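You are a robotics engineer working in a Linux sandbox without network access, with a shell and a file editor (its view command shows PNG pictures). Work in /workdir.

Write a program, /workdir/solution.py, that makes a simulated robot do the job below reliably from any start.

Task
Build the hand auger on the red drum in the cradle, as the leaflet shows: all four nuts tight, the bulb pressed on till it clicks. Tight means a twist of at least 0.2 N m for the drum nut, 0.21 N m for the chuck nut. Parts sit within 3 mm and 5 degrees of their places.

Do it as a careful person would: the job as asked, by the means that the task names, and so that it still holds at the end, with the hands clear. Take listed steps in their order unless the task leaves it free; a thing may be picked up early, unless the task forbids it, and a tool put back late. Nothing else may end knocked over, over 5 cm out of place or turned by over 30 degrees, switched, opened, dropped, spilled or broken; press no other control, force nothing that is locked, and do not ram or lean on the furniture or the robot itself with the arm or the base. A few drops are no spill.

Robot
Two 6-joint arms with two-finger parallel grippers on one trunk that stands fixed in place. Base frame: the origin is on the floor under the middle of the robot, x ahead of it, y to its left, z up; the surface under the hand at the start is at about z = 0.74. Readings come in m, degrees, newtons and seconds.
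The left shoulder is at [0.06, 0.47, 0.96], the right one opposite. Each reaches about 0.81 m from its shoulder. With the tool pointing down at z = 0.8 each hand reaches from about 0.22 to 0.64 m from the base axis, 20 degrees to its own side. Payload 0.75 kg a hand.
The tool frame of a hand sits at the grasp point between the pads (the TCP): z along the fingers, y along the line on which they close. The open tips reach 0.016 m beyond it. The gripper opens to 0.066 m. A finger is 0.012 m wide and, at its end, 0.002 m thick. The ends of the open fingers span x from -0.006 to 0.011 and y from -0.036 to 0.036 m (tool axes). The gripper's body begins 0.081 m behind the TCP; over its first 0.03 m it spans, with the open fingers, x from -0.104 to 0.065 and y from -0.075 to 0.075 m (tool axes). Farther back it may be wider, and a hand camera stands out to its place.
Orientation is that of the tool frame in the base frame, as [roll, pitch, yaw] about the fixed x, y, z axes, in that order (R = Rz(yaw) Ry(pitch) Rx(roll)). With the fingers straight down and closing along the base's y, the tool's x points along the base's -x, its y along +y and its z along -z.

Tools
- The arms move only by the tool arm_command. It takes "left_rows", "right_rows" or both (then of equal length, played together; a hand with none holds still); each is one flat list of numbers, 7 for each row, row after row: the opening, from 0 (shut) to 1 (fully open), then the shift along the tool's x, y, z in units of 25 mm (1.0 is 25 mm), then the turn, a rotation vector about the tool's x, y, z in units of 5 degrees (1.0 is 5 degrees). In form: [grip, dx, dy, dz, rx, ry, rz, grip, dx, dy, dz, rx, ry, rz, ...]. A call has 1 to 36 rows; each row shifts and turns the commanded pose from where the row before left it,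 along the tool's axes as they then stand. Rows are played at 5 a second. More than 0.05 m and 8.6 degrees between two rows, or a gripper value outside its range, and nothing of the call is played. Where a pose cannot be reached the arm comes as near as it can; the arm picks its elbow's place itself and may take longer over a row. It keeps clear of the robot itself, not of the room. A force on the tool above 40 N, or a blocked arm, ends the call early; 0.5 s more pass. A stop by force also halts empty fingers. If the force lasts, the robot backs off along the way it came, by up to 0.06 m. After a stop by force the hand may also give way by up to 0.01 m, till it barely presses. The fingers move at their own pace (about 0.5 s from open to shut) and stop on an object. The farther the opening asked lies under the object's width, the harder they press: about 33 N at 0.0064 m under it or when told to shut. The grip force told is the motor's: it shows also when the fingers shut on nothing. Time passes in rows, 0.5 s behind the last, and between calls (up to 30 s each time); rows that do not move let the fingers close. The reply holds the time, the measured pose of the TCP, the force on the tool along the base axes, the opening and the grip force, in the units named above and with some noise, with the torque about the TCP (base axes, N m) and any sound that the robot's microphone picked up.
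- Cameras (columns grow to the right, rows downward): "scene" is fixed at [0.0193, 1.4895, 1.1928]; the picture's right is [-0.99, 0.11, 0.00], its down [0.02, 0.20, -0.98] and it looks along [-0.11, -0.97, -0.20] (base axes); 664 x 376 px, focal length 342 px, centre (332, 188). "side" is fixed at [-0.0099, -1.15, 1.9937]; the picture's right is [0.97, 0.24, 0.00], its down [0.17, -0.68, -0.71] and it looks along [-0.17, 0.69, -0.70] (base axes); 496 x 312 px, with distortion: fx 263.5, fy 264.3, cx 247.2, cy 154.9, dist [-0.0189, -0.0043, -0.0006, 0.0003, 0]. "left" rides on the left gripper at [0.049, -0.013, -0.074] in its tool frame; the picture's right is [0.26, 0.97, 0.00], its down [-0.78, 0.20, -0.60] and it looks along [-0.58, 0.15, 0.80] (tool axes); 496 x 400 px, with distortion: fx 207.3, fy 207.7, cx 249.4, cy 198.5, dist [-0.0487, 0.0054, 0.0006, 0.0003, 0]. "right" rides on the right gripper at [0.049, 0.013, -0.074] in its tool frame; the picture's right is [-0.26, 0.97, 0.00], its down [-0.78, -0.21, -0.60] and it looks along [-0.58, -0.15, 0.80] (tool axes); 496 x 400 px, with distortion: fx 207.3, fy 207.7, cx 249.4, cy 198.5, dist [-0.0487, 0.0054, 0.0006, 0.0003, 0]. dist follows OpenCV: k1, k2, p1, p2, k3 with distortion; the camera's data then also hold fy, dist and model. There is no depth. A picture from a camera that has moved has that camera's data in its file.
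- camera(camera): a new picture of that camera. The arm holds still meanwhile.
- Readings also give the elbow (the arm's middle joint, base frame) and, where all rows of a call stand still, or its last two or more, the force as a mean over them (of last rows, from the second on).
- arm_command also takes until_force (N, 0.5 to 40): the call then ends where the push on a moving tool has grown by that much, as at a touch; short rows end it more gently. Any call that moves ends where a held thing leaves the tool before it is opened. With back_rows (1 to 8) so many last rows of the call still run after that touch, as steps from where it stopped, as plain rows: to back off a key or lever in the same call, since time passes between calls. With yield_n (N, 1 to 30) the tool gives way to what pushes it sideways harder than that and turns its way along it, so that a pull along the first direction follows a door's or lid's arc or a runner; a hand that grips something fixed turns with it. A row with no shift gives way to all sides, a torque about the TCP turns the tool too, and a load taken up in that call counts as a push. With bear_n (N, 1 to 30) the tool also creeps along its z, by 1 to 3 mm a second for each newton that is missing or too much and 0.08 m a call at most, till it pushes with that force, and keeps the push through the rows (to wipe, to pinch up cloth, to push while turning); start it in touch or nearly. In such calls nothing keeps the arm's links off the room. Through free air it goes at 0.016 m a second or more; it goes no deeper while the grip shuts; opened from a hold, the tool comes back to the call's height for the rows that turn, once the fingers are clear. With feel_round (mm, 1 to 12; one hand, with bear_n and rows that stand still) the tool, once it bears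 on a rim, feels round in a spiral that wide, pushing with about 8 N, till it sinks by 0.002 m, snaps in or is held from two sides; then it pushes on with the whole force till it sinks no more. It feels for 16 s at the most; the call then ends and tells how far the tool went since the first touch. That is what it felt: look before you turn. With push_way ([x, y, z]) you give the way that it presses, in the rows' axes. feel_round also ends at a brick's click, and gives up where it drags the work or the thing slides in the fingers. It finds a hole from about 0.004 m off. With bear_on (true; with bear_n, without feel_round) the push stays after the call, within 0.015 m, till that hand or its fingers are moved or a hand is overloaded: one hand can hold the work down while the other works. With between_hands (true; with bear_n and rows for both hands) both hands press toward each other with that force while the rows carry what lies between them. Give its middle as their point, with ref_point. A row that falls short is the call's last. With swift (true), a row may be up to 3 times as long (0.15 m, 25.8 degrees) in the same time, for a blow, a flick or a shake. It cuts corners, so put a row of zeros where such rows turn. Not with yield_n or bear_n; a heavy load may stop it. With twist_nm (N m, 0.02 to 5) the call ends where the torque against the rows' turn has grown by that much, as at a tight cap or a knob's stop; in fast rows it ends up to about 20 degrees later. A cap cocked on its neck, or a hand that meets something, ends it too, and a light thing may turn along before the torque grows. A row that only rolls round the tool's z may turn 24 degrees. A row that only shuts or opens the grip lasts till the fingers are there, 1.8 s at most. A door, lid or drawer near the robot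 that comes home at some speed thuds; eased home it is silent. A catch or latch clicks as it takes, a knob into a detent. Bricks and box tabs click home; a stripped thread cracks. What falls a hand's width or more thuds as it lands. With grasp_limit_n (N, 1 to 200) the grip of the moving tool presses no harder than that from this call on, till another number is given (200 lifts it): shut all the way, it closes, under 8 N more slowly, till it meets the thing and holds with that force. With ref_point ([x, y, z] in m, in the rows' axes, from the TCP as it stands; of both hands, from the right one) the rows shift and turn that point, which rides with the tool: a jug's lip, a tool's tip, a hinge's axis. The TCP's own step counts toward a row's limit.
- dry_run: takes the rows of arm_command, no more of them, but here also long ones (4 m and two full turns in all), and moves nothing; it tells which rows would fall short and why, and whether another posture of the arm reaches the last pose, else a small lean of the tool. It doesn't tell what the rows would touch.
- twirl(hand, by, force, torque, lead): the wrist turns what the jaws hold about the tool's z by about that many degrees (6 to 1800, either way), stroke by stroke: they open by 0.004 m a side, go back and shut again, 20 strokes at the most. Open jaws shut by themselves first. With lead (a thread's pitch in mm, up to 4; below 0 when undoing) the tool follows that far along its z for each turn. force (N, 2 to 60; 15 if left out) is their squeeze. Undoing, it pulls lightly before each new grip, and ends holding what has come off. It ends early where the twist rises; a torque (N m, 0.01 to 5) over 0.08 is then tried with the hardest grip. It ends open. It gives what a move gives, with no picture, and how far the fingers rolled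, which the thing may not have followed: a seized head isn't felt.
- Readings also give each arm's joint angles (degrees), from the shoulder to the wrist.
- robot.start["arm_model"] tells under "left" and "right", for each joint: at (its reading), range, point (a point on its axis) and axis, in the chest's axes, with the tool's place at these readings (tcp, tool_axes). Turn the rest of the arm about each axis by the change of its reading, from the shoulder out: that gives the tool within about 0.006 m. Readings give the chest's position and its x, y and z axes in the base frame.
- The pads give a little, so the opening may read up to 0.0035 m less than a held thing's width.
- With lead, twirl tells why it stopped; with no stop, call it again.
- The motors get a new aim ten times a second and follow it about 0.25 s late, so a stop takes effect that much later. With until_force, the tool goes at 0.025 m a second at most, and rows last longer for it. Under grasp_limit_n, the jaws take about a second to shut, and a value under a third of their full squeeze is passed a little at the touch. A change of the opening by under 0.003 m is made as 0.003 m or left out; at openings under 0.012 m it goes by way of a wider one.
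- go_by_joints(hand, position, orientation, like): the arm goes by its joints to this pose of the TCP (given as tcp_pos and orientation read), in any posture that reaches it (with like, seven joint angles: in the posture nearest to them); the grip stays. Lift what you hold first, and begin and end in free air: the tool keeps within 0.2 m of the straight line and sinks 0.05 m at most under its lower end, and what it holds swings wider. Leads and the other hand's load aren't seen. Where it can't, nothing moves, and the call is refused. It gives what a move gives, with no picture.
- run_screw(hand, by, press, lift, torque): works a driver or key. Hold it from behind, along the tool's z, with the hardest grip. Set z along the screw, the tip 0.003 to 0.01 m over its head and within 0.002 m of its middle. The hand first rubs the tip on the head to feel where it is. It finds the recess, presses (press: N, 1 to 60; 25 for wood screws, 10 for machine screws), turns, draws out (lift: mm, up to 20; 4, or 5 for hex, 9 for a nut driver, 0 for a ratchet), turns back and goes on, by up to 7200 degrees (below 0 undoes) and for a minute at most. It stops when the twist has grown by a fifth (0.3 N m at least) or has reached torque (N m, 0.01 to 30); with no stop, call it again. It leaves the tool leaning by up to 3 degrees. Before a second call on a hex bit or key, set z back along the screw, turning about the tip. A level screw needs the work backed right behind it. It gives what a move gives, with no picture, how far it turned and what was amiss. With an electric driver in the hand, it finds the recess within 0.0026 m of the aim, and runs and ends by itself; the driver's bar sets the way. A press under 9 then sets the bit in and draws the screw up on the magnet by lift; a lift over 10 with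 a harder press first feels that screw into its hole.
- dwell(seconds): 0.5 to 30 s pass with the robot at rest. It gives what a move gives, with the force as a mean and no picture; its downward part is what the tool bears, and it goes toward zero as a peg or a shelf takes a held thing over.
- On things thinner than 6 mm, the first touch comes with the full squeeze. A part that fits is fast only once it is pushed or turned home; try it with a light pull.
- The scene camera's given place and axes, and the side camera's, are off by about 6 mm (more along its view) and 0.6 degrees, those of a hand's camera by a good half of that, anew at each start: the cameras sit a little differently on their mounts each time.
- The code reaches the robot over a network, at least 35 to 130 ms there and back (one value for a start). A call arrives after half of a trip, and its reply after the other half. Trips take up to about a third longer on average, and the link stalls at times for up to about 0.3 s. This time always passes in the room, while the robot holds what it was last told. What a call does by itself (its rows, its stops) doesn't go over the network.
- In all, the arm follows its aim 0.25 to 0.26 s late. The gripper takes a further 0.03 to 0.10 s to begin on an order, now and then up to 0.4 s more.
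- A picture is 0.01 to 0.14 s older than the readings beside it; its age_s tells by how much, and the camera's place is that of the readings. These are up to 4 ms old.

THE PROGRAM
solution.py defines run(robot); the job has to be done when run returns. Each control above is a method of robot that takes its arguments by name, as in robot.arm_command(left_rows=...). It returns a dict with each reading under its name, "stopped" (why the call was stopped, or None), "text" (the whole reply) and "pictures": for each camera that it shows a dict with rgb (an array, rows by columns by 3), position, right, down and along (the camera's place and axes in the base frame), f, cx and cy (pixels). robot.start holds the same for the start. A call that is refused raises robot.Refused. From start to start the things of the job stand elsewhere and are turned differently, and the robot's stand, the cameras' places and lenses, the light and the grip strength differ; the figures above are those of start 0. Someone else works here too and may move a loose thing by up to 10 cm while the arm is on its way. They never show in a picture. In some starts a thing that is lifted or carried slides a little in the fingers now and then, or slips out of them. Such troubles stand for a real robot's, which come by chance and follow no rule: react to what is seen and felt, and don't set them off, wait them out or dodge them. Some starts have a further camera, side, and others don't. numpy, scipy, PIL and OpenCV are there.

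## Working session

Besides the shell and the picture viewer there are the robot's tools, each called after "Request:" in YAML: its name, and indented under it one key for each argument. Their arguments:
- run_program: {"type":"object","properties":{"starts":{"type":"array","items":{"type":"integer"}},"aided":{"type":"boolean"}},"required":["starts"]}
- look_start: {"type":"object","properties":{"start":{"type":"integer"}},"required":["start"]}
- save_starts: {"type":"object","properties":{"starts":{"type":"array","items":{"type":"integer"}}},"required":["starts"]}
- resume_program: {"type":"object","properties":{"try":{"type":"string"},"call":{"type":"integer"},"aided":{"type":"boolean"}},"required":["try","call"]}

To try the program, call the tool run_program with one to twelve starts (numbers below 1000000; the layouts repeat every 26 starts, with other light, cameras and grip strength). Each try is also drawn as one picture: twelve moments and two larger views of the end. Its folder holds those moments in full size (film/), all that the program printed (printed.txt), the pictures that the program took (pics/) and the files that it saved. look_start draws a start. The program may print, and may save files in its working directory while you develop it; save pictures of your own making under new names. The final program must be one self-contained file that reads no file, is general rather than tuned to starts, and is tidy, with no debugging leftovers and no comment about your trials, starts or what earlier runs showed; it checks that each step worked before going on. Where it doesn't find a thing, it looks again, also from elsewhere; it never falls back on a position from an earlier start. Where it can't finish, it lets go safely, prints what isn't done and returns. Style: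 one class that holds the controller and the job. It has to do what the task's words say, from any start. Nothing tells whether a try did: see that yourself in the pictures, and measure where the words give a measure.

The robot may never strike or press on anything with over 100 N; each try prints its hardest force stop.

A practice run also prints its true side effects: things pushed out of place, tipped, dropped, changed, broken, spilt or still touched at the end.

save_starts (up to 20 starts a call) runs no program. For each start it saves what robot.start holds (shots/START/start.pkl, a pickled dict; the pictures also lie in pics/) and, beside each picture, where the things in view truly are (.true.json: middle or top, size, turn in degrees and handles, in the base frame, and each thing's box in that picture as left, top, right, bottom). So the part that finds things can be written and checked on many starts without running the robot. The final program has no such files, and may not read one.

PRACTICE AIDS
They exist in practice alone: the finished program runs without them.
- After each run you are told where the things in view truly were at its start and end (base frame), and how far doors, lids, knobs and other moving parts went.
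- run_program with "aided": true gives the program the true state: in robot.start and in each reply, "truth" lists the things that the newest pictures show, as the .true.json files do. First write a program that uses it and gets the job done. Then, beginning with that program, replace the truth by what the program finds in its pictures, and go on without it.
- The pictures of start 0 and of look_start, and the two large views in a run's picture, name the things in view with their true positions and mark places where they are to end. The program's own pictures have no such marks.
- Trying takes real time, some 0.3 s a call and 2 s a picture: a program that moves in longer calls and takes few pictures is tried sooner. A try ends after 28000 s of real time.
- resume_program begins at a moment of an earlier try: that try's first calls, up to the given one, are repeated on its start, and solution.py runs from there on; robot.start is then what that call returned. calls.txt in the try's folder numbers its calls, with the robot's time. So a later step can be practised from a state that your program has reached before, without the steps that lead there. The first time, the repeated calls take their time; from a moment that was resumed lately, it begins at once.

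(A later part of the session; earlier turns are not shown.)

```bash
cd /workdir; cat dev/scan.py dev/job_4.py dev/job_5.py
```

```text
# ---------------------------------------------------------------- what lies on the table

HIDDEN, BARE, WOOD, RED, BRASS, DARK, LIGHT = range(7)
COLOURS = {name: np.array(weights, np.float32) for names, weights in [
    (('drum', 'cover'), (0, 0, 0, 1, 0, 0, 0)), (('coil', 'grip', 'nut'), (0, 0, 0, 0, 0, 1, 0.45)),
    (('collet',), (0, 0, 0.6, 0.3, 1, 0.25, 0)), (('ring', 'chuck'), (0, 0, 0, 0, 0, 0.2, 1)),
    (('bulb',), (0, 0, 0, 0, 0, 0.6, 1))] for name in names}
BOARD = 0.749
SPOTS = np.stack(np.meshgrid(GRID[0], GRID[1], [np.float32(0)], indexing='ij'), -1)[:, :, 0]


def label(view):
    """Sorts the pixels by their colour against the table's, which is the commonest greenish one on the table's plane."""
    logs = np.log(cv2.GaussianBlur(view.rgb, (0, 0), 0.8) + 6)
    tones = np.dstack([logs.mean(2), logs[..., 0] - logs[..., 1], logs[..., 2] - logs[..., 1]])
    rows, columns = np.mgrid[2:len(logs):4, 2:logs.shape[1]:4]
    rays = rays_of(view, np.c_[columns.ravel(), rows.ravel()])
    hidden = (np.isfinite(depth_of(view.screens, rays)) | (rays[:, 1] > 0.5)).reshape(rows.shape)
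    hidden = cv2.dilate(hidden.astype(np.uint8), np.ones((5, 5)))
    rays = rays @ view.pose[:3, :3].T
    feet = view.pose[:3, 3] + rays * (TABLE - view.pose[2, 3]) / np.minimum(rays[:, 2:], -1e-6)
    some = tones[rows, columns][(hidden == 0) & (abs(feet[:, :2] - [0.47, 0]) < [0.22, 0.36]).all(1).reshape(rows.shape)]
    some = some[(abs(some[:, 1:] + 0.08) < 0.17).all(1)]
    table = np.array([5, -0.08, -0.08])
    if len(some) > 20:
        table = np.median(some[np.argsort(some[:, 1:].sum(1) - 0.05 * some[:, 0])[:len(some) // 3]], 0)
    for radius in (0.03, 0.03, 0.03):
        near = some[np.linalg.norm(some[:, 1:] - table[1:], axis=1) < radius]
        table = np.median(near, 0) if len(near) > 20 else table
    light, red, blue = np.moveaxis(tones - table, 2, 0)
    rough = np.hypot(cv2.Sobel(light, -1, 1, 0), cv2.Sobel(light, -1, 0, 1)) / 8
    tint = np.hypot(*(cv2.GaussianBlur(cast, (0, 0), 1) for cast in (red, blue)))
    view.labels = np.select(
        [cv2.resize(hidden, logs.shape[1::-1], interpolation=cv2.INTER_NEAREST) > 0, red > 0.55, blue < -0.22 - 0.5 * red,
         (red > 0.17) & (blue < -0.09), light < -0.72, (red + blue > 0.05) & (red - blue < 0.12) | (tint < 0.1) & (rough > 0.08)],
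        [HIDDEN, RED, BRASS, WOOD, DARK, LIGHT], BARE).astype(np.uint8)


def votes(views, height):
    """How many of the views see each spot of a level with each label."""
    counts = np.zeros(SPOTS.shape[:2] + (7,), np.float32)
    for view in views:
        points = carry(inverse(view.pose).astype(np.float32), SPOTS + np.float32([0, 0, height]))
        pixels = np.where(points[..., 2:] > 0.4 * np.linalg.norm(points, axis=2, keepdims=True), project(view, points), -9)
        counts += np.eye(7, dtype=np.float32)[cv2.remap(view.labels, pixels.astype(np.float32), None, cv2.INTER_NEAREST)]
    counts[..., HIDDEN] = 0
    return counts


def silhouette(view, kind, place):
    """The window of a picture that holds a part, and the part's pixels in it; None if it is out of view."""
    seen = inverse(view.pose) @ place
    points = carry(seen, post_points(kind.posts))
    corners = project(view, points[points[:, 2] > 0.4 * np.linalg.norm(points, axis=1)])
    if len(corners):
        low, high = np.maximum(corners.min(0) - 8, 0).astype(int), np.minimum(corners.max(0) + 8, view.labels.shape[::-1]).astype(int)
        stride = 1 + (high - low).max() // 70
        if (high - low).min() > 8:
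            window = slice(low[1], high[1], stride), slice(low[0], high[0], stride)
            rows, columns = np.mgrid[window]
            hits = np.isfinite(depth_of([(kind.shape, seen)], rays_of(view, np.c_[columns.ravel(), rows.ravel()])))
            return Bag(window=window, inside=hits.reshape(rows.shape).astype(np.uint8), stride=stride)
    return None


def grown(shown, pixels):
    size = 2 * int(np.ceil(pixels / shown.stride)) + 1
    return cv2.dilate(shown.inside, cv2.getStructuringElement(cv2.MORPH_ELLIPSE, (size, size))) > 0


def likeness(view, kind, place):
    """How much more a part's outline has its colours than a band around it, and the share of it that is in sight."""
    shown = silhouette(view, kind, place)
    if shown is None:
        return 0.0, 0.0
    labels = view.labels[shown.window]
    inside, band = labels[(shown.inside > 0) & (labels != HIDDEN)], labels[grown(shown, 5) & ~grown(shown, 2) & (labels != HIDDEN)]
    if len(inside) < 12 or len(band) < 6:
        return 0.0, 0.0
    edge = np.r_[shown.inside[[0, -1]].ravel(), shown.inside[:, [0, -1]].ravel()].mean()
    share = len(inside) / shown.inside.sum() * max(1 - 4 * edge, 0)
    return COLOURS[kind.name][inside].mean() - COLOURS[kind.name][band].mean(), share


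def blank(view, kind, place):
    """Hides the pixels that a part accounts for."""
    shown = silhouette(view, kind, place)
    if shown:
        box = tuple(slice(part.start, part.stop) for part in shown.window)
        labels = view.labels[box]
        covered = cv2.resize(grown(shown, 2.5).astype(np.uint8), labels.shape[::-1], interpolation=cv2.INTER_NEAREST) > 0
        labels[covered & ((COLOURS[kind.name][labels] > 0.4) | (labels == LIGHT))] = HIDDEN


def rests(kind, toppled):
    """The poses in which a part stands, or else may lie, on a level at the origin."""
    if not toppled:
        return [pose(rotation=turn('z', yaw)) for yaw in np.arange(0, kind.period or 1, 10)]
    top = kind.posts[:, 4].max()
    if kind is GRIP:
        ways = [turn('z', yaw) @ turn('x', roll) for yaw in range(0, 360, 10) for roll in (90, -90, 180)]
    else:
        tilts = {'bulb': (76,), 'nut': (47, 90)}.get(kind.name, (90,))
        ways = [turn('z', yaw) @ turn('y', tilt) for yaw in range(0, 360, 30) for tilt in tilts] + [turn('x', 180)]
    return [pose(-(way @ UP * top / 2) * [1, 1, 0] - UP * (post_points(kind.posts) @ way[2]).min(), way) for way in ways]


def within(shape, points):
    """Which points lie in a shape."""
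    inside = np.zeros(len(points), bool)
    for solid in shape:
        if solid.outline is None:
            inside |= (points @ solid.planes[:, :3].T + solid.planes[:, 3] < 0).all(1)
            continue
        radii, heights = np.linalg.norm((points - solid.at)[:, :2], axis=1), points[:, 2] - solid.at[2]
        crossed = [((z0 > heights) != (z1 > heights)) & (radii < r0 + (heights - z0) * (r1 - r0) / (z1 - z0))
                   for (r0, z0), (r1, z1) in zip(solid.outline, np.roll(solid.outline, -1, 0)) if z0 != z1]
        inside |= np.sum(crossed, 0) % 2 > 0
    return inside


def candidates(views, kind, toppled, allowed):
    """The places where a part's cross-sections best fit the spots that have its colours, the best first."""
    levels, scores, foot = {}, [], RIM if kind is DRUM else TABLE
    poses, points = rests(kind, toppled), post_points(kind.posts)
    reach = int(np.linalg.norm(points[:, :2], axis=1).max() / GRID_STEP) + (12 if toppled else 5)
    cells = np.mgrid[-reach:reach + 1, -reach:reach + 1, :1][..., 0].reshape(3, -1).T * GRID_STEP
    for rest in poses:
        top = min(carry(rest, points)[:, 2].max(), 0.046)
        scores.append(0)
        for height in (-0.0175, -0.003) if kind is DRUM else (0.003, 0.003 * (top // 0.006), 0.003 * (top // 0.0035)):
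            if height not in levels:
                counts = votes(views, foot + height)
                levels[height] = (counts @ np.sqrt(COLOURS[kind.name]) / (counts.sum(2) + 0.3)) ** 2
            inside = within(kind.shape, carry(inverse(rest), cells + UP * height)).reshape(2 * reach + 1, -1)
            if inside.any():
                band = (distance_transform_edt(~inside) < 3.2) & ~inside
                scores[-1] += cv2.filter2D(levels[height], -1, inside / inside.sum() - band / band.sum()) * allowed
    best, way = np.max(scores, 0), np.argmax(scores, 0)
    peaks = np.argwhere((best == cv2.dilate(best, np.ones((7, 7)))) & (best > max(0.3 * best.max(), 0.06)))
    peaks = sorted(map(tuple, peaks), key=lambda peak: -best[peak])
    return [pose(SPOTS[peak] + UP * foot) @ poses[way[peak]] for peak in peaks]


def refine(kind, place, views, reach):
    """Fits a resting thing's place, which may be off by some reach, to the edges in some views."""
    anchor, spread = UP * kind.posts[0, 3:].mean(), np.array([4, 4, 3]) * MM
    normal, offset = np.diag(1 / spread ** 2), np.zeros(3)
    for view in views:
        seen = inverse(view.pose) @ place
        edges, middle = contour(view, kind.shape, seen, view.screens), carry(seen, anchor)
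        if len(edges.local) > 10:
            scale = view.focal[0] / np.linalg.norm(middle)
            ray = view.pose[:3, :3] @ rays_of(view, project(view, middle) + best_shift(view, edges, max(4, int(reach * scale)))[0])
            across = (np.eye(3) - np.outer(ray, ray)) * scale ** 2
            normal += across
            offset += across @ (view.pose[:3, 3] - carry(place, anchor))

    def moved(x):
        return nudged(place @ pose(anchor), x) @ pose(-anchor)

    lean = 0.3 if upright(place) else 3
    found = fit(lambda x: [(view, kind.shape, inverse(view.pose) @ moved(x), view.screens) for view in views],
                [*spread, lean, lean, 0.001 if abs(place[2, 2]) > 0.95 and not kind.period else 4 + 2 * lean],
                (4, 3, 2, 1.5, 1.5), np.r_[np.linalg.solve(normal, offset), 0, 0, 0])
    found.place = moved(found.x)
    return found


def best_views(kind, place, views):
    """Up to four of some views that show a part at a place, the fullest and nearest first."""
    shares = np.array([likeness(view, kind, place)[1] for view in views])
    near = [np.linalg.norm(view.pose[:3, 3] - place[:3, 3]) for view in views]
    return [views[k] for k in np.argsort(near - shares)[:4] if shares[k] > 0.5 * shares.max()]


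def end_for_end(kind, place):
    """A lying part's place with its ends swapped."""
    middle = pose(carry(place, UP * kind.posts[:, 4].max() / 2))
    return middle @ pose(rotation=turn('z', 180)) @ inverse(middle) @ place


def weigh(kind, place, views):
    """Fits a guess at a part's place to the views that show it best, and rates the outcome by colours and edges."""
    views = best_views(kind, place, views)
    if not views:
        return Bag(rating=0.0, place=place)
    if kind.period:
        middle = pose(carry(place, kind.posts[:, :3].mean(0) * [1, 1, 0]))
        guesses = [middle @ pose(rotation=turn('z', yaw)) @ inverse(middle) @ place
                   for yaw in (range(-60, 60, 6) if kind is COVER else range(-18, 19, 6))]
        place = max(guesses, key=lambda guess: sum(
            best_shift(view, contour(view, kind.shape, inverse(view.pose) @ guess, view.screens, 4), 20)[1] for view in views[:2]))
    ways = [place] if abs(place[2, 2]) > 0.95 or kind.period else [place, end_for_end(kind, place)]
    found = max((refine(kind, way, views, 0.03 if kind.bulk > 0.03 else 0.007) for way in ways), key=lambda found: found.score)
    colours, shares = np.array([likeness(view, kind, found.place) for view in views]).T
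    found.colour = colours @ shares / (shares.sum() + 0.02)
    found.rating = (found.colour + found.score) / 2 - 0.05 * (not upright(place)) - 0.1 * (place[2, 2] < -0.5)
    return found


def table_top(counts):
    """The spots within the table's outline, and those on a board."""
    seen = counts.sum(2) + 0.3
    bare = cv2.morphologyEx((counts[..., BARE] / seen > 0.6).astype(np.uint8), cv2.MORPH_OPEN, np.ones((5, 5)))
    count, pieces, stats, _ = cv2.connectedComponentsWithStats(bare)
    near = np.bincount(pieces[(abs(SPOTS[..., :2] - [0.47, 0]) < [0.2, 0.3]).all(2)], minlength=count)
    bare &= near[pieces] > 0
    wood = (counts[..., WOOD] / seen > 0.6).astype(np.uint8)
    boards = cv2.findContours(cv2.morphologyEx(wood, cv2.MORPH_OPEN, np.ones((7, 7))), cv2.RETR_EXTERNAL, cv2.CHAIN_APPROX_SIMPLE)[0]
    table = cv2.fillConvexPoly(np.zeros_like(bare), cv2.convexHull(cv2.findNonZero(bare)), 1) if bare.any() else bare
    return table > 0, (cv2.fillPoly(np.zeros_like(bare), [cv2.convexHull(board) for board in boards], 1) > 0) & (table > 0)


def clutter_of(views, allowed, boards):
    """A grid of distances from the boards and from whatever else the views cannot see past; that is taken to taper upward."""
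    solid, tops = allowed.copy(), np.zeros(allowed.shape, np.float32)
    for height in TABLE + np.arange(0.008, 0.1, 0.008):
        counts = votes(views, height)
        solid &= counts[..., RED:].sum(2) > 5 * counts[..., BARE:RED].sum(2) + 1
        tops[solid] = height + 0.006 if height < TABLE + 0.09 else 1.05
    solid = cv2.morphologyEx((tops > 0).astype(np.uint8), cv2.MORPH_OPEN, np.ones((2, 2))) > 0
    tops = np.maximum(np.minimum(tops, TABLE + 0.035 + 1.3 * GRID_STEP * distance_transform_edt(solid)) * solid, BOARD * boards)
    space = bare_space()
    for top in np.r_[BOARD, TABLE + np.arange(0.014, 0.06, 0.008), TABLE + np.arange(0.07, 0.3, 0.025)]:
        if (tops >= top - 0.004).any():
            aside = (distance_transform_edt(tops < top - 0.004) - 0.5) * GRID_STEP
            np.minimum(space, np.maximum(aside[..., None], GRID[2] - top).astype(np.float32), out=space)
    return space

    # ------------------------------------------------------------ finding things

    def sweep(self, shift):
        """Pictures of the whole table from well above everything."""
        views, space = [], self.space()
        for arm in self.arms:
            for x, y, tilt in ((0.5, 0.34, 15), (0.49, 0.11, 18), (0.4, 0.09, 0), (0.28, 0.09, 0), (0.28, 0.34, 0), (0.4, 0.34, 0)):
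                tools = np.array([pose([x - back, (y + shift) * arm.side, z], attitude(0, tilt))
                                  for z in (1.0, 1.03, 1.06) for back in (0, 0.02, 0.04)])
                costs = strain(backward(arm, pose(-arm.offsets[6:9]) @ tools) - arm.offsets[:6])
                fit_for_use = (costs < 2) & (self.room(arm, tools, hand_points(arm.side, OPENING), space) > 0.025)
                if fit_for_use.any():
                    views.append(self.look_from(arm, tools[fit_for_use.argmax()]))
        return views

    def find_drum(self, views):
        """Tells the drum from the other red things, and takes the views that show it as its first sightings."""
        best = 0.55, None
        for view in views:
            label(view)
        for place in candidates(views, DRUM, False, True)[:3]:
            for view in best_views(DRUM, place, views)[:2]:
                found = sight(view, DRUM.shape, inverse(view.pose) @ place, 40, range(-60, 60, 6))
                if found.score > best[0] and abs((view.pose @ found.place)[2, 3] - RIM) < 0.03:
                    best = found.score, view.pose @ found.place
        if best[1] is not None:
            self.drum.place = pose([*best[1][:2, 3], RIM], turn('z', wrap(heading(best[1][:3, 0]), 120)))
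            for view in views:
                if likeness(view, DRUM, self.drum.place)[1] > 0.6:
                    self.sight_drum(view, 40, range(-12, 13, 4))

    def spot(self, kind, views, allowed):
        """The best rated place of a part of some kind, standing or lying; those far off or tried in vain count for less."""
        best = Bag(rating=0.0)
        for toppled in (False, True) if kind.posts[0, 2] < 0.02 else (False,):
            for place in candidates(views, kind, toppled, allowed)[:3 if toppled or kind.period else 6]:
                for raised in np.unique(self.boards[np.linalg.norm(SPOTS[..., :2] - place[:2, 3], axis=2) < 0.012]):
                    found = weigh(kind, pose(UP * (BOARD - TABLE) * raised) @ place, views)
                    found.rating -= max(apart(place, self.drum.place)[0] - 0.43, 0)
                    found.rating -= 0.12 * any(name == kind.name and apart(place, decoy)[0] < 0.015 for name, decoy in self.decoys)
                    best = max(best, found, key=lambda option: option.rating)
        return best

    def locate(self, views):
        """Finds the table, the loose parts and the clutter in some views; tells the parts about which it is in doubt."""
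        for view in views:
            view.pose = self.eye(view.arm, view.q)
            label(view)
        self.table, self.boards = table_top(votes(views, TABLE + 0.004))
        fixed, doubtful = [thing for thing in self.things if thing.seat is not None], []
        allowed = self.table & (stamp(bare_space(), posts_of(DRUM, self.drum.place))[..., 2] > 0) & (abs(SPOTS[..., 1]) < 0.6)
        for view, thing in product(views, fixed):
            blank(view, thing.kind, thing.place)
        for thing in sorted((part for part in self.parts if part.seat is None), key=lambda part: -part.kind.bulk):
            found = self.spot(thing.kind, views, allowed)
            thing.place, thing.rating = found.place if found.rating > 0.4 else None, found.rating
            doubtful += [thing] * int(found.rating < 0.54)
            for view in views if thing.place is not None else ():
                blank(view, thing.kind, thing.place)
        taken = stamp(bare_space(), np.vstack([posts_of(thing.kind, thing.place) for thing in self.things]))[..., :8].min(2) < 0.006
        self.clutter = clutter_of(views, self.table & ~taken, self.boards & ~taken)
        return doubtful

    def survey(self, wanted, views=()):
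        """Looks over the table, again from elsewhere as long as one of some parts is in doubt."""
        views = list(views) or self.sweep(0)
        for shift in (0.08, -0.05, None):
            doubtful = self.locate(views)
            if shift is None or not any(thing is other for thing, other in product(wanted, doubtful)):
                return
            views += self.sweep(shift)

    def close_views(self, thing):
        """Two pictures of a loose part from close by, along clear lines of sight."""
        height, space, views = thing.kind.posts[:, 4].max(), self.space(), []
        middle = carry(thing.place, thing.kind.posts[:, :3].mean(0) * [1, 1, 0] + UP * 0.3 * height)
        spot, others = np.array([-0.02, 0, 0.05 + thing.kind.bulk + 0.25 * height + 0.02]), self.space([thing])
        for arm in sorted(self.arms, key=lambda arm: np.linalg.norm(arm.shoulder - middle)):
            for swing, tilt in ((-30, 25), (30, 25), (0, 10), (-30, 45), (30, 45), (0, -15), (-65, 35), (65, 35), (0, 55)):
                tool = self.vantage(arm, middle, swing, tilt, 0, spot, space)
                if tool is not None and gaps(others, np.linspace(carry(tool, arm.mount[:3, 3]), middle, 20)[:-2]).min() > MM:
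                    views.append(self.look_from(arm, tool))
                    label(views[-1])
                if len(views) == 2:
                    return views
        return views

    def distrust(self, thing):
        self.decoys.append((thing.kind.name, thing.place))
        thing.place = None

    def find(self, thing):
        """Fits the places of a loose part and its neighbours from close by; if it is gone, the table is surveyed anew."""
        for _ in range(3):
            if thing.place is None:
                self.survey([thing])
            if thing.place is None:
                break
            views = self.close_views(thing)
            for other in (other for other in self.things if other is not thing):
                if other.seat is None and apart(other.place, thing.place)[0] < 0.08 + other.kind.bulk:
                    found = weigh(other.kind, other.place, views)
                    other.place = found.place if found.rating > 0.55 else other.place
                for view in views:
                    blank(view, other.kind, other.place)
            near = np.linalg.norm(SPOTS[..., :2] - thing.place[:2, 3], axis=2) < 0.02 + thing.kind.bulk
            found = max(weigh(thing.kind, thing.place, views), self.spot(thing.kind, views, near), key=lambda found: found.rating)
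            thing.rating = found.rating
            if found.rating > thing.kind.least:
                thing.place = found.place
                return
            self.distrust(thing)
        raise Trouble(f'the {thing.kind.name} is not to be seen')

    # ------------------------------------------------------------ the whole job

    def prepare(self):
        """Gauges the cameras and the arms, and finds the drum and the parts."""
        for arm in self.arms:
            self.gauge_camera(arm)
        views = []
        for shift in (0, 0.08, -0.05):
            if self.drum.place is None:
                views += self.sweep(shift)
                self.find_drum(views)
        if self.drum.place is None:
            raise Trouble('the drum is not to be seen')
        arms = sorted(self.arms, key=lambda arm: np.linalg.norm(arm.shoulder - self.drum.place[:3, 3]))
        for ways, wanted in zip(GAUGING, (self.parts[:2], self.parts)):
            for arm in arms:
                self.gauge_arm(arm, ways)
            self.survey(wanted, views)

    def recover(self):
        """Takes the hands up and off the work, and stands on the table what one of them holds."""
        for arm in sorted(self.arms, key=lambda arm: bool(arm.held)):
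            if arm.held:
                place = self.tool(arm) @ arm.held.grasp
                if np.hypot(*(place - self.drum.place)[:2, 3]) < 0.1:
                    step = arm.held.step
                    self.line(arm, pose(UP * max(RIM + step.seat[2, 3] + step.high - place[2, 3], 0)) @ self.tool(arm), 0.012)
                self.put_back(arm)
            elif not arm.parked:
                self.set_grip(arm, arm.opening + 0.006)
                self.lift(arm, 0.03)
            self.park(arm)

    def persist(self, action, *things):
        """Does a step; after trouble, it recovers and tries the step again."""
        for left in (2, 1, 0):
            try:
                return action(*things)
            except (Trouble, self.robot.Refused):
                if not left:
                    raise
            try:
                self.recover()
            except Trouble:
                self.recover()

    def steps(self):
        coil, cover, *nuts, ring, grip, collet, chuck, bulb = self.parts
        return [('find the parts', self.prepare), ('move hemmed-in parts', self.gather), ('lay the coil in', self.seat_coil, coil),
                ('move hemmed-in parts', self.gather), ('put the cover on', self.seat_cover, cover),
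                *[(f'run drum nut {k + 1} down', self.start_nut, nut) for k, nut in enumerate(nuts)],
                *[(f'tighten drum nut {k + 1}', self.fasten_nut, nut) for k, nut in enumerate(nuts)],
                ('put the thrust ring on', self.slide_on, ring), ('put the pistol grip on', self.slide_on, grip),
                ('point the pistol grip as in the leaflet', self.swing_handle, grip),
                ('put the collet on', self.slide_on, collet), ('put the chuck nut on', self.slide_on, chuck),
                ('tighten the chuck nut', self.screw_chuck, chuck), ('press the bulb on', self.press_bulb, bulb),
                ('check how the pistol grip points', self.swing_handle, grip)]

    def run(self):
        steps = self.steps()
        try:
            while steps:
                self.persist(*steps[0][1:])
                steps.pop(0)
            print('The auger is built.')
        except (Trouble, self.robot.Refused) as trouble:
            print(f'Stopped: {trouble}. Not done:', '; '.join(step[0] for step in steps))
        for _ in range(2):
            try:
                return self.recover()
            except (Trouble, self.robot.Refused) as trouble:
                print(f'The hands are not clear yet: {trouble}.')
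```

```bash
cd /workdir; cat dev/job_0.py
```

```text
# ---------------------------------------------------------------- the job

OFFSET_SPREAD = np.array([1.5, 1.5, 2, 3, 3, 3, 0.006, 0.006, 0.006, 0.25, 0.25, 0.25])
CLEARLY = 0.48
GAUGING = ([(0, 20, 0), (25, 35, 20), (-25, 35, -20), (0, 5, 0)],
           [(0, 25, 0), (0, 10, 40), (35, 35, 0), (45, 55, 15), (0, 55, 0), (-45, 55, -15), (-35, 35, 0), (0, 15, -45)])


class Trouble(Exception):
    """A step that did not work out."""


class Job:
    """The controller of the two arms and the steps of building the auger."""

    def __init__(self, robot):
        self.robot = robot
        self.arms = [Bag(name=name, side=side, shoulder=np.array([0.06, 0.47 * side, 0.96]), grip=1.0, way=np.zeros(6),
                         offsets=np.zeros(12), held=None, parked=False) for name, side in (('left', 1), ('right', -1))]
        self.parts = [Bag(kind=step.kind, step=step, place=None, seat=None) for step in STEPS]
        self.drum = Bag(kind=DRUM, place=None, seat=np.eye(4))
        self.sightings, self.decoys, self.table, self.boards, self.thuds = [], [], None, None, 0
        self.clutter = np.minimum(bare_space(), GRID[2] - np.float32(TABLE + COIL.posts[:, 4].max()))
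        self.sense(robot.start)
        for arm in self.arms:
            self.reckon(arm)
            arm.mount = inverse(forward(arm, arm.q)) @ make_view(robot.start['pictures'][arm.name]).pose

    # ------------------------------------------------------------ moving

    def sense(self, reply):
        self.reply, self.thuds = reply, self.thuds + ('thud' in reply['text'])
        for arm in self.arms:
            rotation = Rotation.from_euler('xyz', reply[arm.name + '_orientation'], degrees=True).as_matrix()
            arm.q = backward(arm, pose(reply[arm.name + '_tcp_pos'], rotation))
            arm.opening = reply[arm.name + '_opening']

    @staticmethod
    def tool(arm, q=None, offsets=None):
        """Where the tool truly is at some joint readings, by default the present ones."""
        offsets = arm.offsets if offsets is None else offsets
        return pose(offsets[6:9]) @ forward(arm, (arm.q if q is None else q) + offsets[:6])

    def eye(self, arm, q=None, offsets=None):
        offsets = arm.offsets if offsets is None else offsets
        return self.tool(arm, q, offsets) @ pose(rotation=spin(offsets[9:])) @ arm.mount

    @staticmethod
    def joints(arm, tool, slack=0.005, bend=0.0):
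        """The joint readings that put the tool at a pose, or None; it is drawn in by some slack where reach or a least bend demands."""
        inward = unit((arm.shoulder - tool[:3, 3]) * [1, 1, 0])
        for back in slack * np.linspace(0, 1, 15) ** 2:
            q = backward(arm, pose(back * inward - arm.offsets[6:9]) @ tool) - arm.offsets[:6]
            if (LOWEST < q).all() and (q < HIGHEST).all() and q[2] > bend:
                return q
        return None

    @staticmethod
    def lead(arm, q, way, push=0.0):
        """How far the joints' aims must lie beyond their places, against weight and friction and to push with a force."""
        levers = np.degrees(jacobian(arm, q)[:3])
        load = levers.T @ (UP * (arm.held.kind.weight if arm.held else 0) + push)
        return levers[2] * SAG + (load + way * np.maximum(FRICTION + 0.2 * load * np.sign(levers[2]), 0)) / STIFFNESS

    def reckon(self, arm):
        """Finds the joints' aims from the motors' torques, after a call that has moved them by itself."""
        force, torque = (np.array(self.reply[arm.name + name]) for name in ('_force', '_ft_torque'))
        slope = jacobian(arm, arm.q, (0, 0, -HAND))
        torques = -np.r_[np.degrees(slope[:3, :3]).T @ force, slope[3:, 3:].T @ torque]
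        arm.aim = arm.q + np.degrees(jacobian(arm, arm.q)[2]) * SAG + (torques - IDLE_TORQUE) / STIFFNESS
        arm.way = np.zeros(6)

    def play(self, arm, aims, **options):
        """Sends aims for the joints as rows; tells whether all of them were played."""
        rows, last = [], arm.aim
        for aim in aims:
            distance, angle = apart(forward(arm, last), forward(arm, aim))
            stages = np.linspace(last, aim, int(max(distance / 0.04, angle / 7.5)) + 2)
            for a, b in zip(stages, stages[1:]):
                step = inverse(forward(arm, a)) @ forward(arm, b)
                rows.append([arm.grip, *step[:3, 3] / 0.025, *spin_of(step[:3, :3]) / 5])
            last = aim
        arm.aim = last
        for first in range(0, len(rows), 36):
            flat = [float(value) for row in rows[first:first + 36] for value in row]
            self.sense(self.robot.arm_command(**{arm.name + '_rows': flat}, **options))
            if self.reply['stopped']:
                self.reckon(arm)
            if arm.held and (arm.opening < 0.5 * arm.held.hold.width or 'left the tool' in (self.reply['stopped'] or '')):
                thing, arm.held = arm.held, None
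                thing.place = None
                raise Trouble(f'the {thing.kind.name} slipped out of the fingers')
            if self.reply['stopped']:
                return False
        return True

    def drive(self, arm, steps, rest=0, **options):
        """Plays steps of joint readings and pushes; a row before each turning back takes up the big joints' friction."""
        aims, last = [], arm.q
        for q, push in steps:
            if q is None:
                raise Trouble('a way is out of reach')
            if abs(q - last).max() > 1e-6:
                way = np.tanh((q - last) / ONSET)
                if abs(way - arm.way)[1:3].max() > 0.6:
                    aims.append(last + self.lead(arm, last, way, push))
                arm.way = way
            aims.append(q + self.lead(arm, q, arm.way, push))
            last = q
        return self.play(arm, aims + aims[-1:] * rest, **options)

    def follow(self, arm, path, pace=0.03, rest=1, gain=0.7):
        """Leads the arm through joint readings, by pace metres a row at the most."""
        stages = [arm.q]
        for q in path:
            distance, angle = apart(forward(arm, stages[-1]), forward(arm, q))
            count = int(max(distance / pace, angle / 6.5, abs(q - stages[-1]).max() / 6.5)) + 1
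            stages += list(np.linspace(stages[-1], q, count + 1)[1:])
        done = self.drive(arm, [(q, 0.0) for q in stages[1:]], rest)
        if done:
            self.rebase(arm, stages[-1], gain)
        return done

    @staticmethod
    def rebase(arm, q, gain):
        """Puts part of the joints' distance from q down to their aims not being where they were thought to be."""
        arm.aim = arm.aim + gain * (arm.q - q)

    def straight(self, arm, start, end, step=0.02):
        """Joint readings along a straight line of the tool."""
        distance, angle = apart(start, end)
        count = int(max(distance / step, angle / 6)) + 1
        path = [self.joints(arm, between(start, end, (k + 1) / count)) for k in range(count)]
        if any(q is None for q in path):
            raise Trouble('a straight way is out of reach')
        return path

    def line(self, arm, tool, pace=0.02):
        return self.follow(arm, self.straight(arm, self.tool(arm), tool, pace), 1.1 * pace)

    def lift(self, arm, rise, pace=0.012):
        """Takes the tool straight up, drawn in as far as reach demands."""
        path = [self.joints(arm, pose(UP * z) @ self.tool(arm), 0.05, min(arm.q[2] - 6, 30))
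                for z in np.linspace(0, rise, 2 + int(rise / pace))[1:]]
        self.follow(arm, [q for q in path if q is not None], 1.1 * pace)

    def miss(self, arm, tool, point):
        """The shift of a point of the tool, and the turn, that lead to a pose."""
        now = self.tool(arm)
        return np.r_[carry(tool, point) - carry(now, point), spin_of(tool[:3, :3] @ now[:3, :3].T)]

    def trim(self, arm, tool, point, upright=0.3, turning=(0.5, 0.5, 0.5), push=0.0):
        """One fine move toward a pose; the shoulder, whose friction is large, turns back only where it must."""
        weights = np.r_[1 / MM, 1 / MM, upright / MM, turning]
        slope, miss = jacobian(arm, arm.q + arm.offsets[:6], point) * weights[:, None], self.miss(arm, tool, point) * weights
        step, spared = (np.linalg.solve(slope.T @ slope + np.diag(reluctance), slope.T @ miss)
                        for reluctance in ([0.1] * 6, [0.1, 1e6, 0.1, 0.1, 0.1, 0.1]))
        way = np.tanh(step / ONSET)
        if step[1] * arm.way[1] <= 0 and np.linalg.norm(miss - slope @ spared) < 1:
            step, way = spared, np.tanh(spared / ONSET)
            way[1] = 0.5 * np.sign(arm.way[1])
        q, arm.way = arm.q + step, way
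        self.play(arm, [q + self.lead(arm, q, way, push)] * 2)
        return q

    def settle(self, arm, tool, point=PAD, across=0.5 * MM, along=1.5 * MM, tries=5, **options):
        """Corrects the arm in free air till a point of the tool is at its place; tells how far off it is sideways."""
        for attempt in range(tries):
            self.rebase(arm, self.trim(arm, tool, point, 0.7 * across / along, **options), 0.4)
            miss = self.miss(arm, tool, point)
            if np.hypot(*miss[:2]) < across and abs(miss[2]) < along:
                break
        return np.hypot(*miss[:2])

    def set_grip(self, arm, opening, rows=2):
        """Opens or shuts the fingers to a width in metres; with no rows, that happens in the next move."""
        arm.grip = float(np.clip(opening / OPENING, 0, 1))
        self.play(arm, [arm.aim] * rows)

    # ------------------------------------------------------------ keeping clear

    @property
    def things(self):
        """The drum and the parts whose places are known."""
        return [thing for thing in (self.drum, *self.parts) if thing.place is not None]

    def space(self, but=(), hand=None):
        """A grid of distances from the clutter, from the known things but some, and from a hand."""
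        space = self.clutter.copy()
        for thing in self.things:
            if not any(thing is spared for spared in (*but, *(arm.held for arm in self.arms))):
                stamp(space, posts_of(thing.kind, thing.place))
        if hand and not hand.parked:
            stamp(space, [(x, y, radius, 0, z + radius)
                          for (x, y, z), radius in zip(carry(self.tool(hand), HAND_BALLS[:, :3]), HAND_BALLS[:, 3])])
        return space

    def other(self, arm):
        return self.arms[arm.side > 0]

    def room(self, arm, tools, body, space):
        """How clear some points of the tool, and the forearm, are at each of some poses."""
        swings = np.nan_to_num(backward(arm, pose(-arm.offsets[6:9]) @ tools)[:, :2])
        elbows = arm.shoulder + Rotation.from_euler('ZY', swings, degrees=True).apply(UPPER_ARM)
        forearms = np.linspace(elbows, tools[:, :3, 3] - HAND * tools[:, :3, 2], 15, axis=1)
        return np.minimum(clearance(space, tools, body), gaps(space, forearms).min(1) - FOREARM_RADIUS)

    @staticmethod
    def body(arm):
        """Points on the hand and on what it holds, in the tool's frame."""
        if not arm.held:
            return hand_points(arm.side, max(arm.opening, arm.grip * OPENING))
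        return np.vstack([hand_points(arm.side, arm.opening), carry(arm.held.grasp, post_points(arm.held.kind.posts))])

    def leg(self, arm, start, end):
        """Joint readings on the way between two others; on it, the wrist keeps what is held from tipping."""
        path = np.linspace(start, end, 2 + int((abs(end - start) / [2.5, 2.5, 2.5, 5, 5, 6]).max()))
        if arm.held:
            level, ups = path.copy(), unit(np.linspace(self.tool(arm, start)[2, :3], self.tool(arm, end)[2, :3], len(path)))
            for q, up in zip(level[1:-1], ups[1:]):
                _, wrist, _, tool = chain(arm, q + arm.offsets[:6])
                rotation = righting(tool[:3, :3] @ up) @ tool[:3, :3]
                q[3:] = np.clip(backward(arm, pose(wrist + HAND * rotation[:, 2], rotation)) - arm.offsets[:6], LOWEST + 4, HIGHEST - 2)[3:]
            path = level if abs(np.diff(level, axis=0)).max() < 60 else path
        return list(path[1:])

    def route(self, arm, goal):
        """Joint readings along the lowest clear way to a pose, or along the least tight one."""
        ends, body, space = np.array([self.tool(arm), goal]), self.body(arm), self.space(hand=self.other(arm))
        rooms, best, last = self.room(arm, ends, body, space), (np.inf, None), self.joints(arm, goal)
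        for height in np.r_[0, np.arange(ends[:, 2, 3].min() + 0.03, 1.25, 0.03)]:
            corners = [self.joints(arm, pose(UP * (height - end[2, 3])) @ end, 0.2, min(q[2] - 3, 45))
                       for end, q in zip(ends, (arm.q, last)) if end[2, 3] < height]
            corners = [arm.q] + [q for q in corners if q is not None] + [last]
            path = [q for a, b in zip(corners, corners[1:]) for q in self.leg(arm, a, b)]
            tools = np.array([self.tool(arm, q) for q in path])
            away = tools[:, None, :3, 3] - ends[:, :3, 3]
            need = np.minimum((rooms - MM + 0.2 * np.linalg.norm(away, axis=2)).min(1), 0.025)
            floor = np.minimum(TABLE - 0.02 + 1.5 * np.linalg.norm(away[..., :2], axis=2).min(1), 0.83)
            lowest = (tools[:, 2, :3] @ body.T).min(1) + tools[:, 2, 3]
            short = np.maximum(need - self.room(arm, tools, body, space), floor - lowest).max()
            if short < best[0]:
                best = short, path if arm.held else corners[1:]
            if short <= 0:
                break
        return best[1]

    def travel(self, arm, goal, pace=0.035, alone=True):
        """Takes the tool to a pose; unless it is to stay, the other arm first gets out of the way."""
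        if self.joints(arm, goal) is None:
            raise Trouble('a place is out of reach')
        if alone:
            self.park(self.other(arm))
        arm.parked = False
        for slower in (1, 1.5, 2, 3):
            if self.follow(arm, self.route(arm, goal), pace / slower) and apart(self.tool(arm), goal)[0] < 0.02:
                return
        raise Trouble('the arm does not get where it should')

    def park(self, arm):
        if not arm.parked:
            self.travel(arm, pose([0.3, 0.47 * arm.side, 1.05], attitude(0, 0)), alone=False)
            arm.parked = True

    # ------------------------------------------------------------ looking

    def look(self, arm):
        view = make_view(self.robot.camera(camera=arm.name)['pictures'][arm.name])
        view.arm, view.q, view.opening, view.pose = arm, arm.q, arm.opening, self.eye(arm)
        view.mount = inverse(self.tool(arm)) @ view.pose
        view.screens = list(zip(FINGERS, finger_places(arm.mount, arm.opening)))
        return view

    def gauge_camera(self, arm):
        """Finds how the camera sits on the hand, from the fingers seen against the wall."""
        best = 0.0, arm.mount
        for azimuth, tilt in ((0, 70), (-25, 60), (15, 45)):
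            self.travel(arm, pose([0.45, 0.3 * arm.side, 1.1], attitude(azimuth * arm.side, tilt)))
            views = []
            for opening in (OPENING, 0.033, 0.016):
                self.set_grip(arm, opening)
                views.append(self.look(arm))
            self.set_grip(arm, OPENING)
            mount, score = fit_mount(views, arm.mount)
            best = max(best, (score, mount), key=lambda pair: pair[0])
            if score > 0.85:
                break
        arm.mount = best[1]

    def vantage(self, arm, target, swing, tilt, roll, spot, space):
        """A clear tool pose that has a target at a spot of the tool's frame, or farther along the camera's ray through it."""
        rotation, body = attitude(heading(target - arm.shoulder) + swing, tilt, roll), hand_points(arm.side, OPENING)
        for farther in np.arange(1, 2.5, 0.1):
            tool = pose(target - rotation @ (arm.mount[:3, 3] + farther * (spot - arm.mount[:3, 3])), rotation)
            q = self.joints(arm, tool)
            if q is not None and 28 < q[2] < 135 and self.room(arm, tool[None], body, space)[0] > 0.02:
                return tool
        return None

    def look_from(self, arm, tool):
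        """A picture from a pose, with the fingers open."""
        self.set_grip(arm, OPENING, 0)
        self.travel(arm, tool)
        return self.look(arm)

    def sight_drum(self, view, reach, yaws):
        """Adds a view of the drum to the sightings; tells whether it shows the drum well."""
        found = sight(view, DRUM.shape, inverse(self.eye(view.arm, view.q)) @ self.drum.place, reach, yaws)
        if found.score < 0.55:
            return False
        noise = 4 * found.covariance + np.diag(np.array([0.3 * MM] * 3 + [0.1] * 3) ** 2)
        self.sightings.append(Bag(arm=view.arm, q=view.q, place=found.place, weight=np.linalg.inv(np.linalg.cholesky(noise))))
        self.reconcile()
        return True

    def reconcile(self):
        """Finds the joints' offsets and the drum's place that best explain all sightings of the drum."""
        def misfit(x):
            drum = pose(x[24:27], turn('z', x[27]))
            rows = [x[:24] / np.tile(OFFSET_SPREAD, 2), [(x[26] - RIM) / 0.002]]
            for seen in self.sightings:
                place = inverse(self.eye(seen.arm, seen.q, x[:12] if seen.arm.side > 0 else x[12:24])) @ drum
                change = cv2.Rodrigues(place[:3, :3] @ seen.place[:3, :3].T)[0].ravel()
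                rows.append(seen.weight @ np.r_[(place - seen.place)[:3, 3], np.degrees(change)])
            return np.concatenate(rows)

        start = np.r_[self.arms[0].offsets, self.arms[1].offsets, self.drum.place[:3, 3], heading(self.drum.place[:3, 0])]
        scale = np.r_[OFFSET_SPREAD, OFFSET_SPREAD, 0.006, 0.006, 0.006, 2]
        x = least_squares(misfit, start, x_scale=scale, loss='soft_l1', f_scale=2, max_nfev=8).x
        self.arms[0].offsets, self.arms[1].offsets, self.drum.place = x[:12], x[12:24], pose(x[24:27], turn('z', x[27]))

    def gauge_arm(self, arm, ways):
        """Looks at the drum in some ways (swing, tilt, roll), to learn how the arm's readings are off."""
        space = self.space()
        for way in ways:
            tools = (self.vantage(arm, self.drum.place[:3, 3], *way, np.array([x, 0, 0.14]), space) for x in (0.005, -0.045, -0.1))
            tool = next((tool for tool in tools if tool is not None), None)
            if tool is not None:
                rough = sum(seen.arm is arm for seen in self.sightings) < 3
                self.sight_drum(self.look_from(arm, tool), 40 if rough else 15, range(-12, 13, 4) if rough else (-4, 0, 4))
```

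```bash
cd /workdir; cat dev/job_1.py
```

```text
    # ------------------------------------------------------------ choosing grasps

    def stance(self, arm, paths, opening, space, tips=0.5 * MM, weight=0.0, push=0.0):
        """The cost of taking the tool through each of some rows of poses; it is endless where that cannot be done."""
        tools, points = paths.reshape(-1, 4, 4), hand_points(arm.side, opening)
        strains = strain(backward(arm, pose(-arm.offsets[6:9]) @ tools) - arm.offsets[:6], weight, push)
        costs, tip = strains.reshape(paths.shape[:2]).max(1), points[:, 2] >= -0.005
        for part, least, enough, price in ((points[~tip][::30], 2.5 * MM, 0, 0), (points[tip], tips, 0.004, 100),
                                           (points[~tip], 2.5 * MM, 0.014, 130)):
            some = np.flatnonzero(costs < np.inf)
            if len(some):
                room = self.room(arm, paths[some].reshape(-1, 4, 4), part, space).reshape(len(some), -1).min(1)
                costs[some] += np.where(room < least, np.inf, price * np.maximum(enough - room, 0))
        return costs

    def grasp_costs(self, arm, way, places, wanted, space, margin=MARGIN):
        """The cost of each wanted grasp, by tilt and azimuth in the part's frame, for holding a part at all of some places."""
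        wanted = wanted & way.clear & (abs((places[0] @ way.tools)[..., 2, 1]) < 0.2)
        costs = np.full(wanted.shape, np.inf)
        costs[wanted] = self.stance(arm, np.array(places) @ way.tools[wanted][:, None], way.width + margin, space, weight=way.weight)
        return costs

    def table_costs(self, way, place, wanted, space):
        """The grasp costs of both arms for a part on the table."""
        places = [pose(UP * rise) @ place for rise in (0, HOVER / 2, HOVER)]
        return np.array([self.grasp_costs(arm, way, places, mask, space) for arm, mask in zip(self.arms, wanted)])

    def best_move(self, thing, way, starts, ends, target):
        """The cheapest arm and grasp for taking a part to a target, given the grasp costs at both ends."""
        later = (ends[:, :, None, :] + target.spin_cost(AZIMUTHS[None, :] - AZIMUTHS[:, None])).min(3)
        costs = starts + later + abs(TILTS - thing.kind.tilt)[:, None] / 30
        side, i, k = np.unravel_index(costs.argmin(), costs.shape)
        return Bag(cost=costs.min(), arm=self.arms[side], way=way, grasp=way.tools[i, k], target=target)

    def plan(self, thing, goal, direct=True):
        """The best next move that takes a part toward a goal: straight there, or to a better place on the table."""
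        holds, space = thing.kind.holds, self.space([thing])
        ends = np.array([self.grasp_costs(arm, holds[0], goal.places, USUAL[0], space, 0.004) for arm in self.arms])
        starts = [self.table_costs(way, thing.place, [True, True], space) for way in holds]
        best = self.best_move(thing, holds[0], starts[0], ends if direct else ends + np.inf, goal)
        for place in self.resting_places(thing, space) if best.cost > 4.5 and np.min(starts) < np.inf else ():
            rest = self.goal(thing, place, 0.0, HOVER)
            onward = self.best_move(thing, holds[0], self.table_costs(holds[0], place, USUAL | (not upright(place)), space), ends, goal)
            for way, start in zip(holds, starts):
                wanted = (start < np.inf).any(2, keepdims=True)
                move = self.best_move(thing, way, start, self.table_costs(way, place, wanted, space), rest)
                move.cost += min(onward.cost, 30) + 2 + (way is not holds[0]) + bool(way.aside)
                best = min(best, move, key=lambda option: option.cost)
            if best.cost < np.min(starts) + 5.5:
                break
        if best.cost == np.inf:
            raise Trouble(f'there is no way to grip the {thing.kind.name}')
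        return best

    @staticmethod
    def goal(thing, place, low, high):
        """A place for a part, reached from between two heights above it, with the cost of its being turned there."""
        period = (thing.kind.period or 5) if upright(place) else 360
        return Bag(place=place, places=[pose(UP * rise) @ place for rise in (low, high)],
                   spin_cost=lambda turned: np.where(abs(wrap(turned, period)) < 2.5, 0.0, np.inf))

    def resting_places(self, thing, space):
        """Clear places on the table where both hands get at a part, the best first."""
        radius = thing.kind.posts[0, 2]
        inland = (distance_transform_edt(self.table) * GRID_STEP > radius + 0.03) & (SPOTS[..., 0] > 0.28)
        spots = SPOTS[::5, ::5][inland[::5, ::5]] + UP * TABLE
        room = gaps(space, spots) - radius
        far = np.max([np.linalg.norm((spots - arm.shoulder)[:, :2], axis=1) for arm in self.arms], 0)
        chosen = []
        for k in np.argsort(10 * np.maximum(far, 0.52) - 30 * room):
            if room[k] > 0.022 and far[k] < 0.75 and len(chosen) < 4 and all(np.linalg.norm(spots[k] - other) > 0.05 for other in chosen):
                chosen.append(spots[k])
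        yaws = (-60, 120, -30, 150, 60, -120, 0, 180, 90, -90) if thing.kind.period == 360 else (0,)
        places = [pose(spot, turn('z', yaw)) for spot in chosen for yaw in yaws]
        if not upright(thing.place):
            places += [pose(spot + UP * radius, turn('z', yaw) @ turn('y', 90)) for spot in chosen[:2] for yaw in (140, -40, -140)]
        return [place for place in places if gaps(space, carry(place, post_points(thing.kind.posts))).min() > 0.011]

    # ------------------------------------------------------------ handling parts

    @staticmethod
    def confirm(thing, views, reach, least):
        """Fits a part's place to the views of the hand that is about to grip it; tells whether the last one shows it there."""
        found = refine(thing.kind, thing.place, views, reach)
        if found.scores[-1] > least:
            thing.place = found.place
        return found.scores[-1] > least

    @staticmethod
    def regrasped(thing, change):
        """The motion, in the tool's frame, of a held part that shifts and turns between the pads."""
        pivot = pose(thing.hold.pad)
        return nudged(pivot, change) @ inverse(pivot)

    @staticmethod
    def slip(thing, one, other):
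        """How far two grasps of a part differ; a degree counts as half a millimetre."""
        return np.linalg.norm(carry(other @ inverse(one), thing.hold.pad) - thing.hold.pad) + apart(one, other)[1] * 0.5 * MM

    def fit_grasp(self, arm, shots):
        """Fits how the held part sits in the fingers, also where it has slid, swung or spun in them; tells how far it has.

        Each shot is a view, the tool's pose in its camera's frame, and what else may hide the part there.
        """
        thing, down = arm.held, -self.tool(arm)[2, :3] * [1, 0, 1]

        def items(grasp):
            return [(view, thing.kind.shape, eye @ grasp, screens) for view, eye, screens in shots]

        def promise(grasp):
            return np.mean([edge_score(item[0], contour(*item, 4)) for item in items(grasp)]) - 5 * self.slip(thing, thing.taken, grasp)

        def fitted(grasp):
            found = fit(lambda x: items(self.regrasped(thing, x) @ grasp),
                        [1.5 * MM, 0.5 * MM, 1.5 * MM, 0.7, 1.5, 0.7], (5, 4, 3, 2, 1.5, 1.5))
            grasp = self.regrasped(thing, found.x) @ grasp
            return Bag(score=max(found.scores), grasp=grasp, merit=found.score - 5 * self.slip(thing, thing.taken, grasp))

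        def bettered(best, guesses, gain):
            other = max(map(fitted, sorted(guesses, key=promise)[-3:]), key=lambda found: found.merit)
            return other if other.merit > best.merit + gain and other.score > CLEARLY else best

        best = fitted(thing.grasp)
        if best.score < 0.75 and not thing.kind.period:
            best = bettered(best, [self.regrasped(thing, np.r_[0, 0, 0, tip * np.cross(down, [0, 1, 0]) + [0, swing, 0]]) @ best.grasp
                                   for tip, swing in product(range(-16, 17, 4), range(-12, 13, 4))], 0.1)
        if best.score < 0.7:
            best = bettered(best, [self.regrasped(thing, np.r_[down * slide * MM, 0, swing, 0]) @ thing.grasp
                                   for slide, swing in product(range(-20, 21, 2), range(-24, 25, 4))], 0.08)
        if thing.kind.period:
            best = bettered(best, [best.grasp @ pose(rotation=turn('z', yaw)) for yaw in np.arange(-15, 16, 1.5)], 0.01)
        moved, thing.grasp, thing.score = self.slip(thing, thing.grasp, best.grasp), best.grasp, best.score
        return moved

    def gauge_grasp(self, arm):
        view = self.look(arm)
        return self.fit_grasp(arm, [(view, inverse(view.mount), view.screens)])

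    def pick(self, thing, move, least):
        """Grips a part and lifts it; tells whether it was still where it had been seen, by some least score of its edges."""
        arm, way, grasp = move.arm, move.way, move.grasp
        self.park(self.other(arm))
        self.set_grip(arm, way.width + MARGIN, 0)
        self.travel(arm, pose(UP * HOVER) @ thing.place @ grasp)
        views = [self.look(arm)]
        if not self.confirm(thing, views, 0.007, least):
            return False
        self.line(arm, pose(UP * (0.008 if way.aside else 0.004)) @ thing.place @ grasp, 0.01)
        views.append(self.look(arm))
        if not self.confirm(thing, views, 0.003, least):
            self.lift(arm, HOVER)
            return False
        self.settle(arm, thing.place @ grasp, way.pad, MM, MM, 4)
        thing.hold, thing.grasp = way, inverse(self.tool(arm)) @ thing.place
        thing.grasp[1, 3] -= carry(thing.grasp @ grasp, way.pad)[1]
        thing.taken = thing.grasp
        self.set_grip(arm, 0, 4)
        if abs(arm.opening - way.width + MM) < 0.004:
            arm.held = thing
        else:
            self.set_grip(arm, way.width + MARGIN)
        self.lift(arm, 0.03, 0.008)
        if arm.held and self.gauge_grasp(arm) > 0.01:
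            self.put_back(arm)
        return bool(arm.held)

    def bring(self, arm, goal):
        """Carries the held part to above a goal, turned as suits the arm; tells by how much it is turned."""
        thing, turns = arm.held, pose(rotation=np.array([turn('z', azimuth) for azimuth in AZIMUTHS]))
        for _ in range(3):
            paths = np.array(goal.places) @ (turns @ inverse(thing.grasp))[:, None]
            costs = goal.spin_cost(AZIMUTHS) + self.stance(arm, paths, thing.hold.width + 0.004, self.space(), -2 * MM, thing.kind.weight)
            if costs.min() == np.inf:
                break
            self.travel(arm, paths[costs.argmin(), 1], 0.028)
            if self.gauge_grasp(arm) < 0.005:
                return turns[costs.argmin()]
        raise Trouble(f'the {thing.kind.name} sits badly in the fingers')

    def lower(self, arm, goal, point, stage=0.015):
        """Lowers the tool upright onto a pose in stages; tells how far above it something stopped it."""
        above = -self.miss(arm, goal, point)[2]
        while above > MM:
            aim = above - stage if above > 1.3 * stage else 0
            path = self.straight(arm, pose(UP * above) @ goal, pose(UP * aim) @ goal, stage / 3)
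            self.follow(arm, path, gain=0)
            start, above = above, -self.miss(arm, goal, point)[2]
            if aim == 0 or above - aim > max(4 * MM, 0.4 * (start - aim)):
                break
            self.rebase(arm, path[-1], 0.5)
        return above

    def release(self, arm, place, margin=0.008):
        """Lets go of the held part, which is now at a place, and lifts the hand off it."""
        thing, arm.held = arm.held, None
        thing.place = place
        self.drive(arm, [(arm.q, 0.0)])
        self.set_grip(arm, thing.hold.width + margin)
        self.lift(arm, 0.035)

    def stand(self, arm, place):
        """Lowers the held part onto the table, and lets go of it."""
        for _ in range(3):
            if self.lower(arm, pose(-UP * 0.007) @ place @ inverse(arm.held.grasp), arm.held.hold.pad, 0.012) < 0.016:
                break
        self.release(arm, place)

    def set_down(self, arm, goal):
        self.stand(arm, goal.place @ self.bring(arm, goal))

    def put_back(self, arm):
        """Stands the held part where it was taken from, or else in another clear place."""
        thing = arm.held
        for place in [thing.place] + self.resting_places(thing, self.space()):
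            try:
                return self.set_down(arm, self.goal(thing, place, 0.0, HOVER))
            except Trouble:
                if not arm.held:
                    raise
        place = self.tool(arm) @ thing.grasp
        self.travel(arm, pose(thing.place[:3, 3] + UP * HOVER - place[:3, 3]) @ self.tool(arm), 0.028)
        return self.stand(arm, pose(thing.place[:3, 3], place[:3, :3]))

    def fetch(self, thing, goal, direct=True):
        """Gets a part into the fingers of an arm that can take it to a goal, by way of the table where it must.

        If it is not to go there directly, it is only moved to a better place.
        """
        for attempt in range(7):
            self.find(thing)
            move = self.plan(thing, goal, direct)
            if self.pick(thing, move, 0.8 * thing.kind.least / (1 + attempt / 3)):
                if move.target is not goal:
                    self.set_down(move.arm, move.target)
                if move.target is goal or not direct:
                    return move.arm
        raise Trouble(f'the {thing.kind.name} could not be picked up')

    def hemmed_in(self, thing, earlier):
        """Whether a part will be hard to grip once some earlier ones are built in."""
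        space = self.space([thing, *earlier])
        for part in earlier:
            stamp(space, posts_of(part.kind, self.drum.place @ part.step.seat))
        return self.table_costs(thing.kind.holds[0], thing.place, [True, True], space).min() > 4

    def gather(self):
        """Moves the small parts that will be hard to get at later to better places, as far as that can be done now."""
        loose = [thing for thing in self.parts if thing.seat is None]
        for k, thing in enumerate(loose):
            if thing.kind.bulk < COIL.bulk and thing.place is not None and self.hemmed_in(thing, loose[:k]):
                try:
                    self.fetch(thing, self.target(thing), False)
                except Trouble:
                    self.recover()
```

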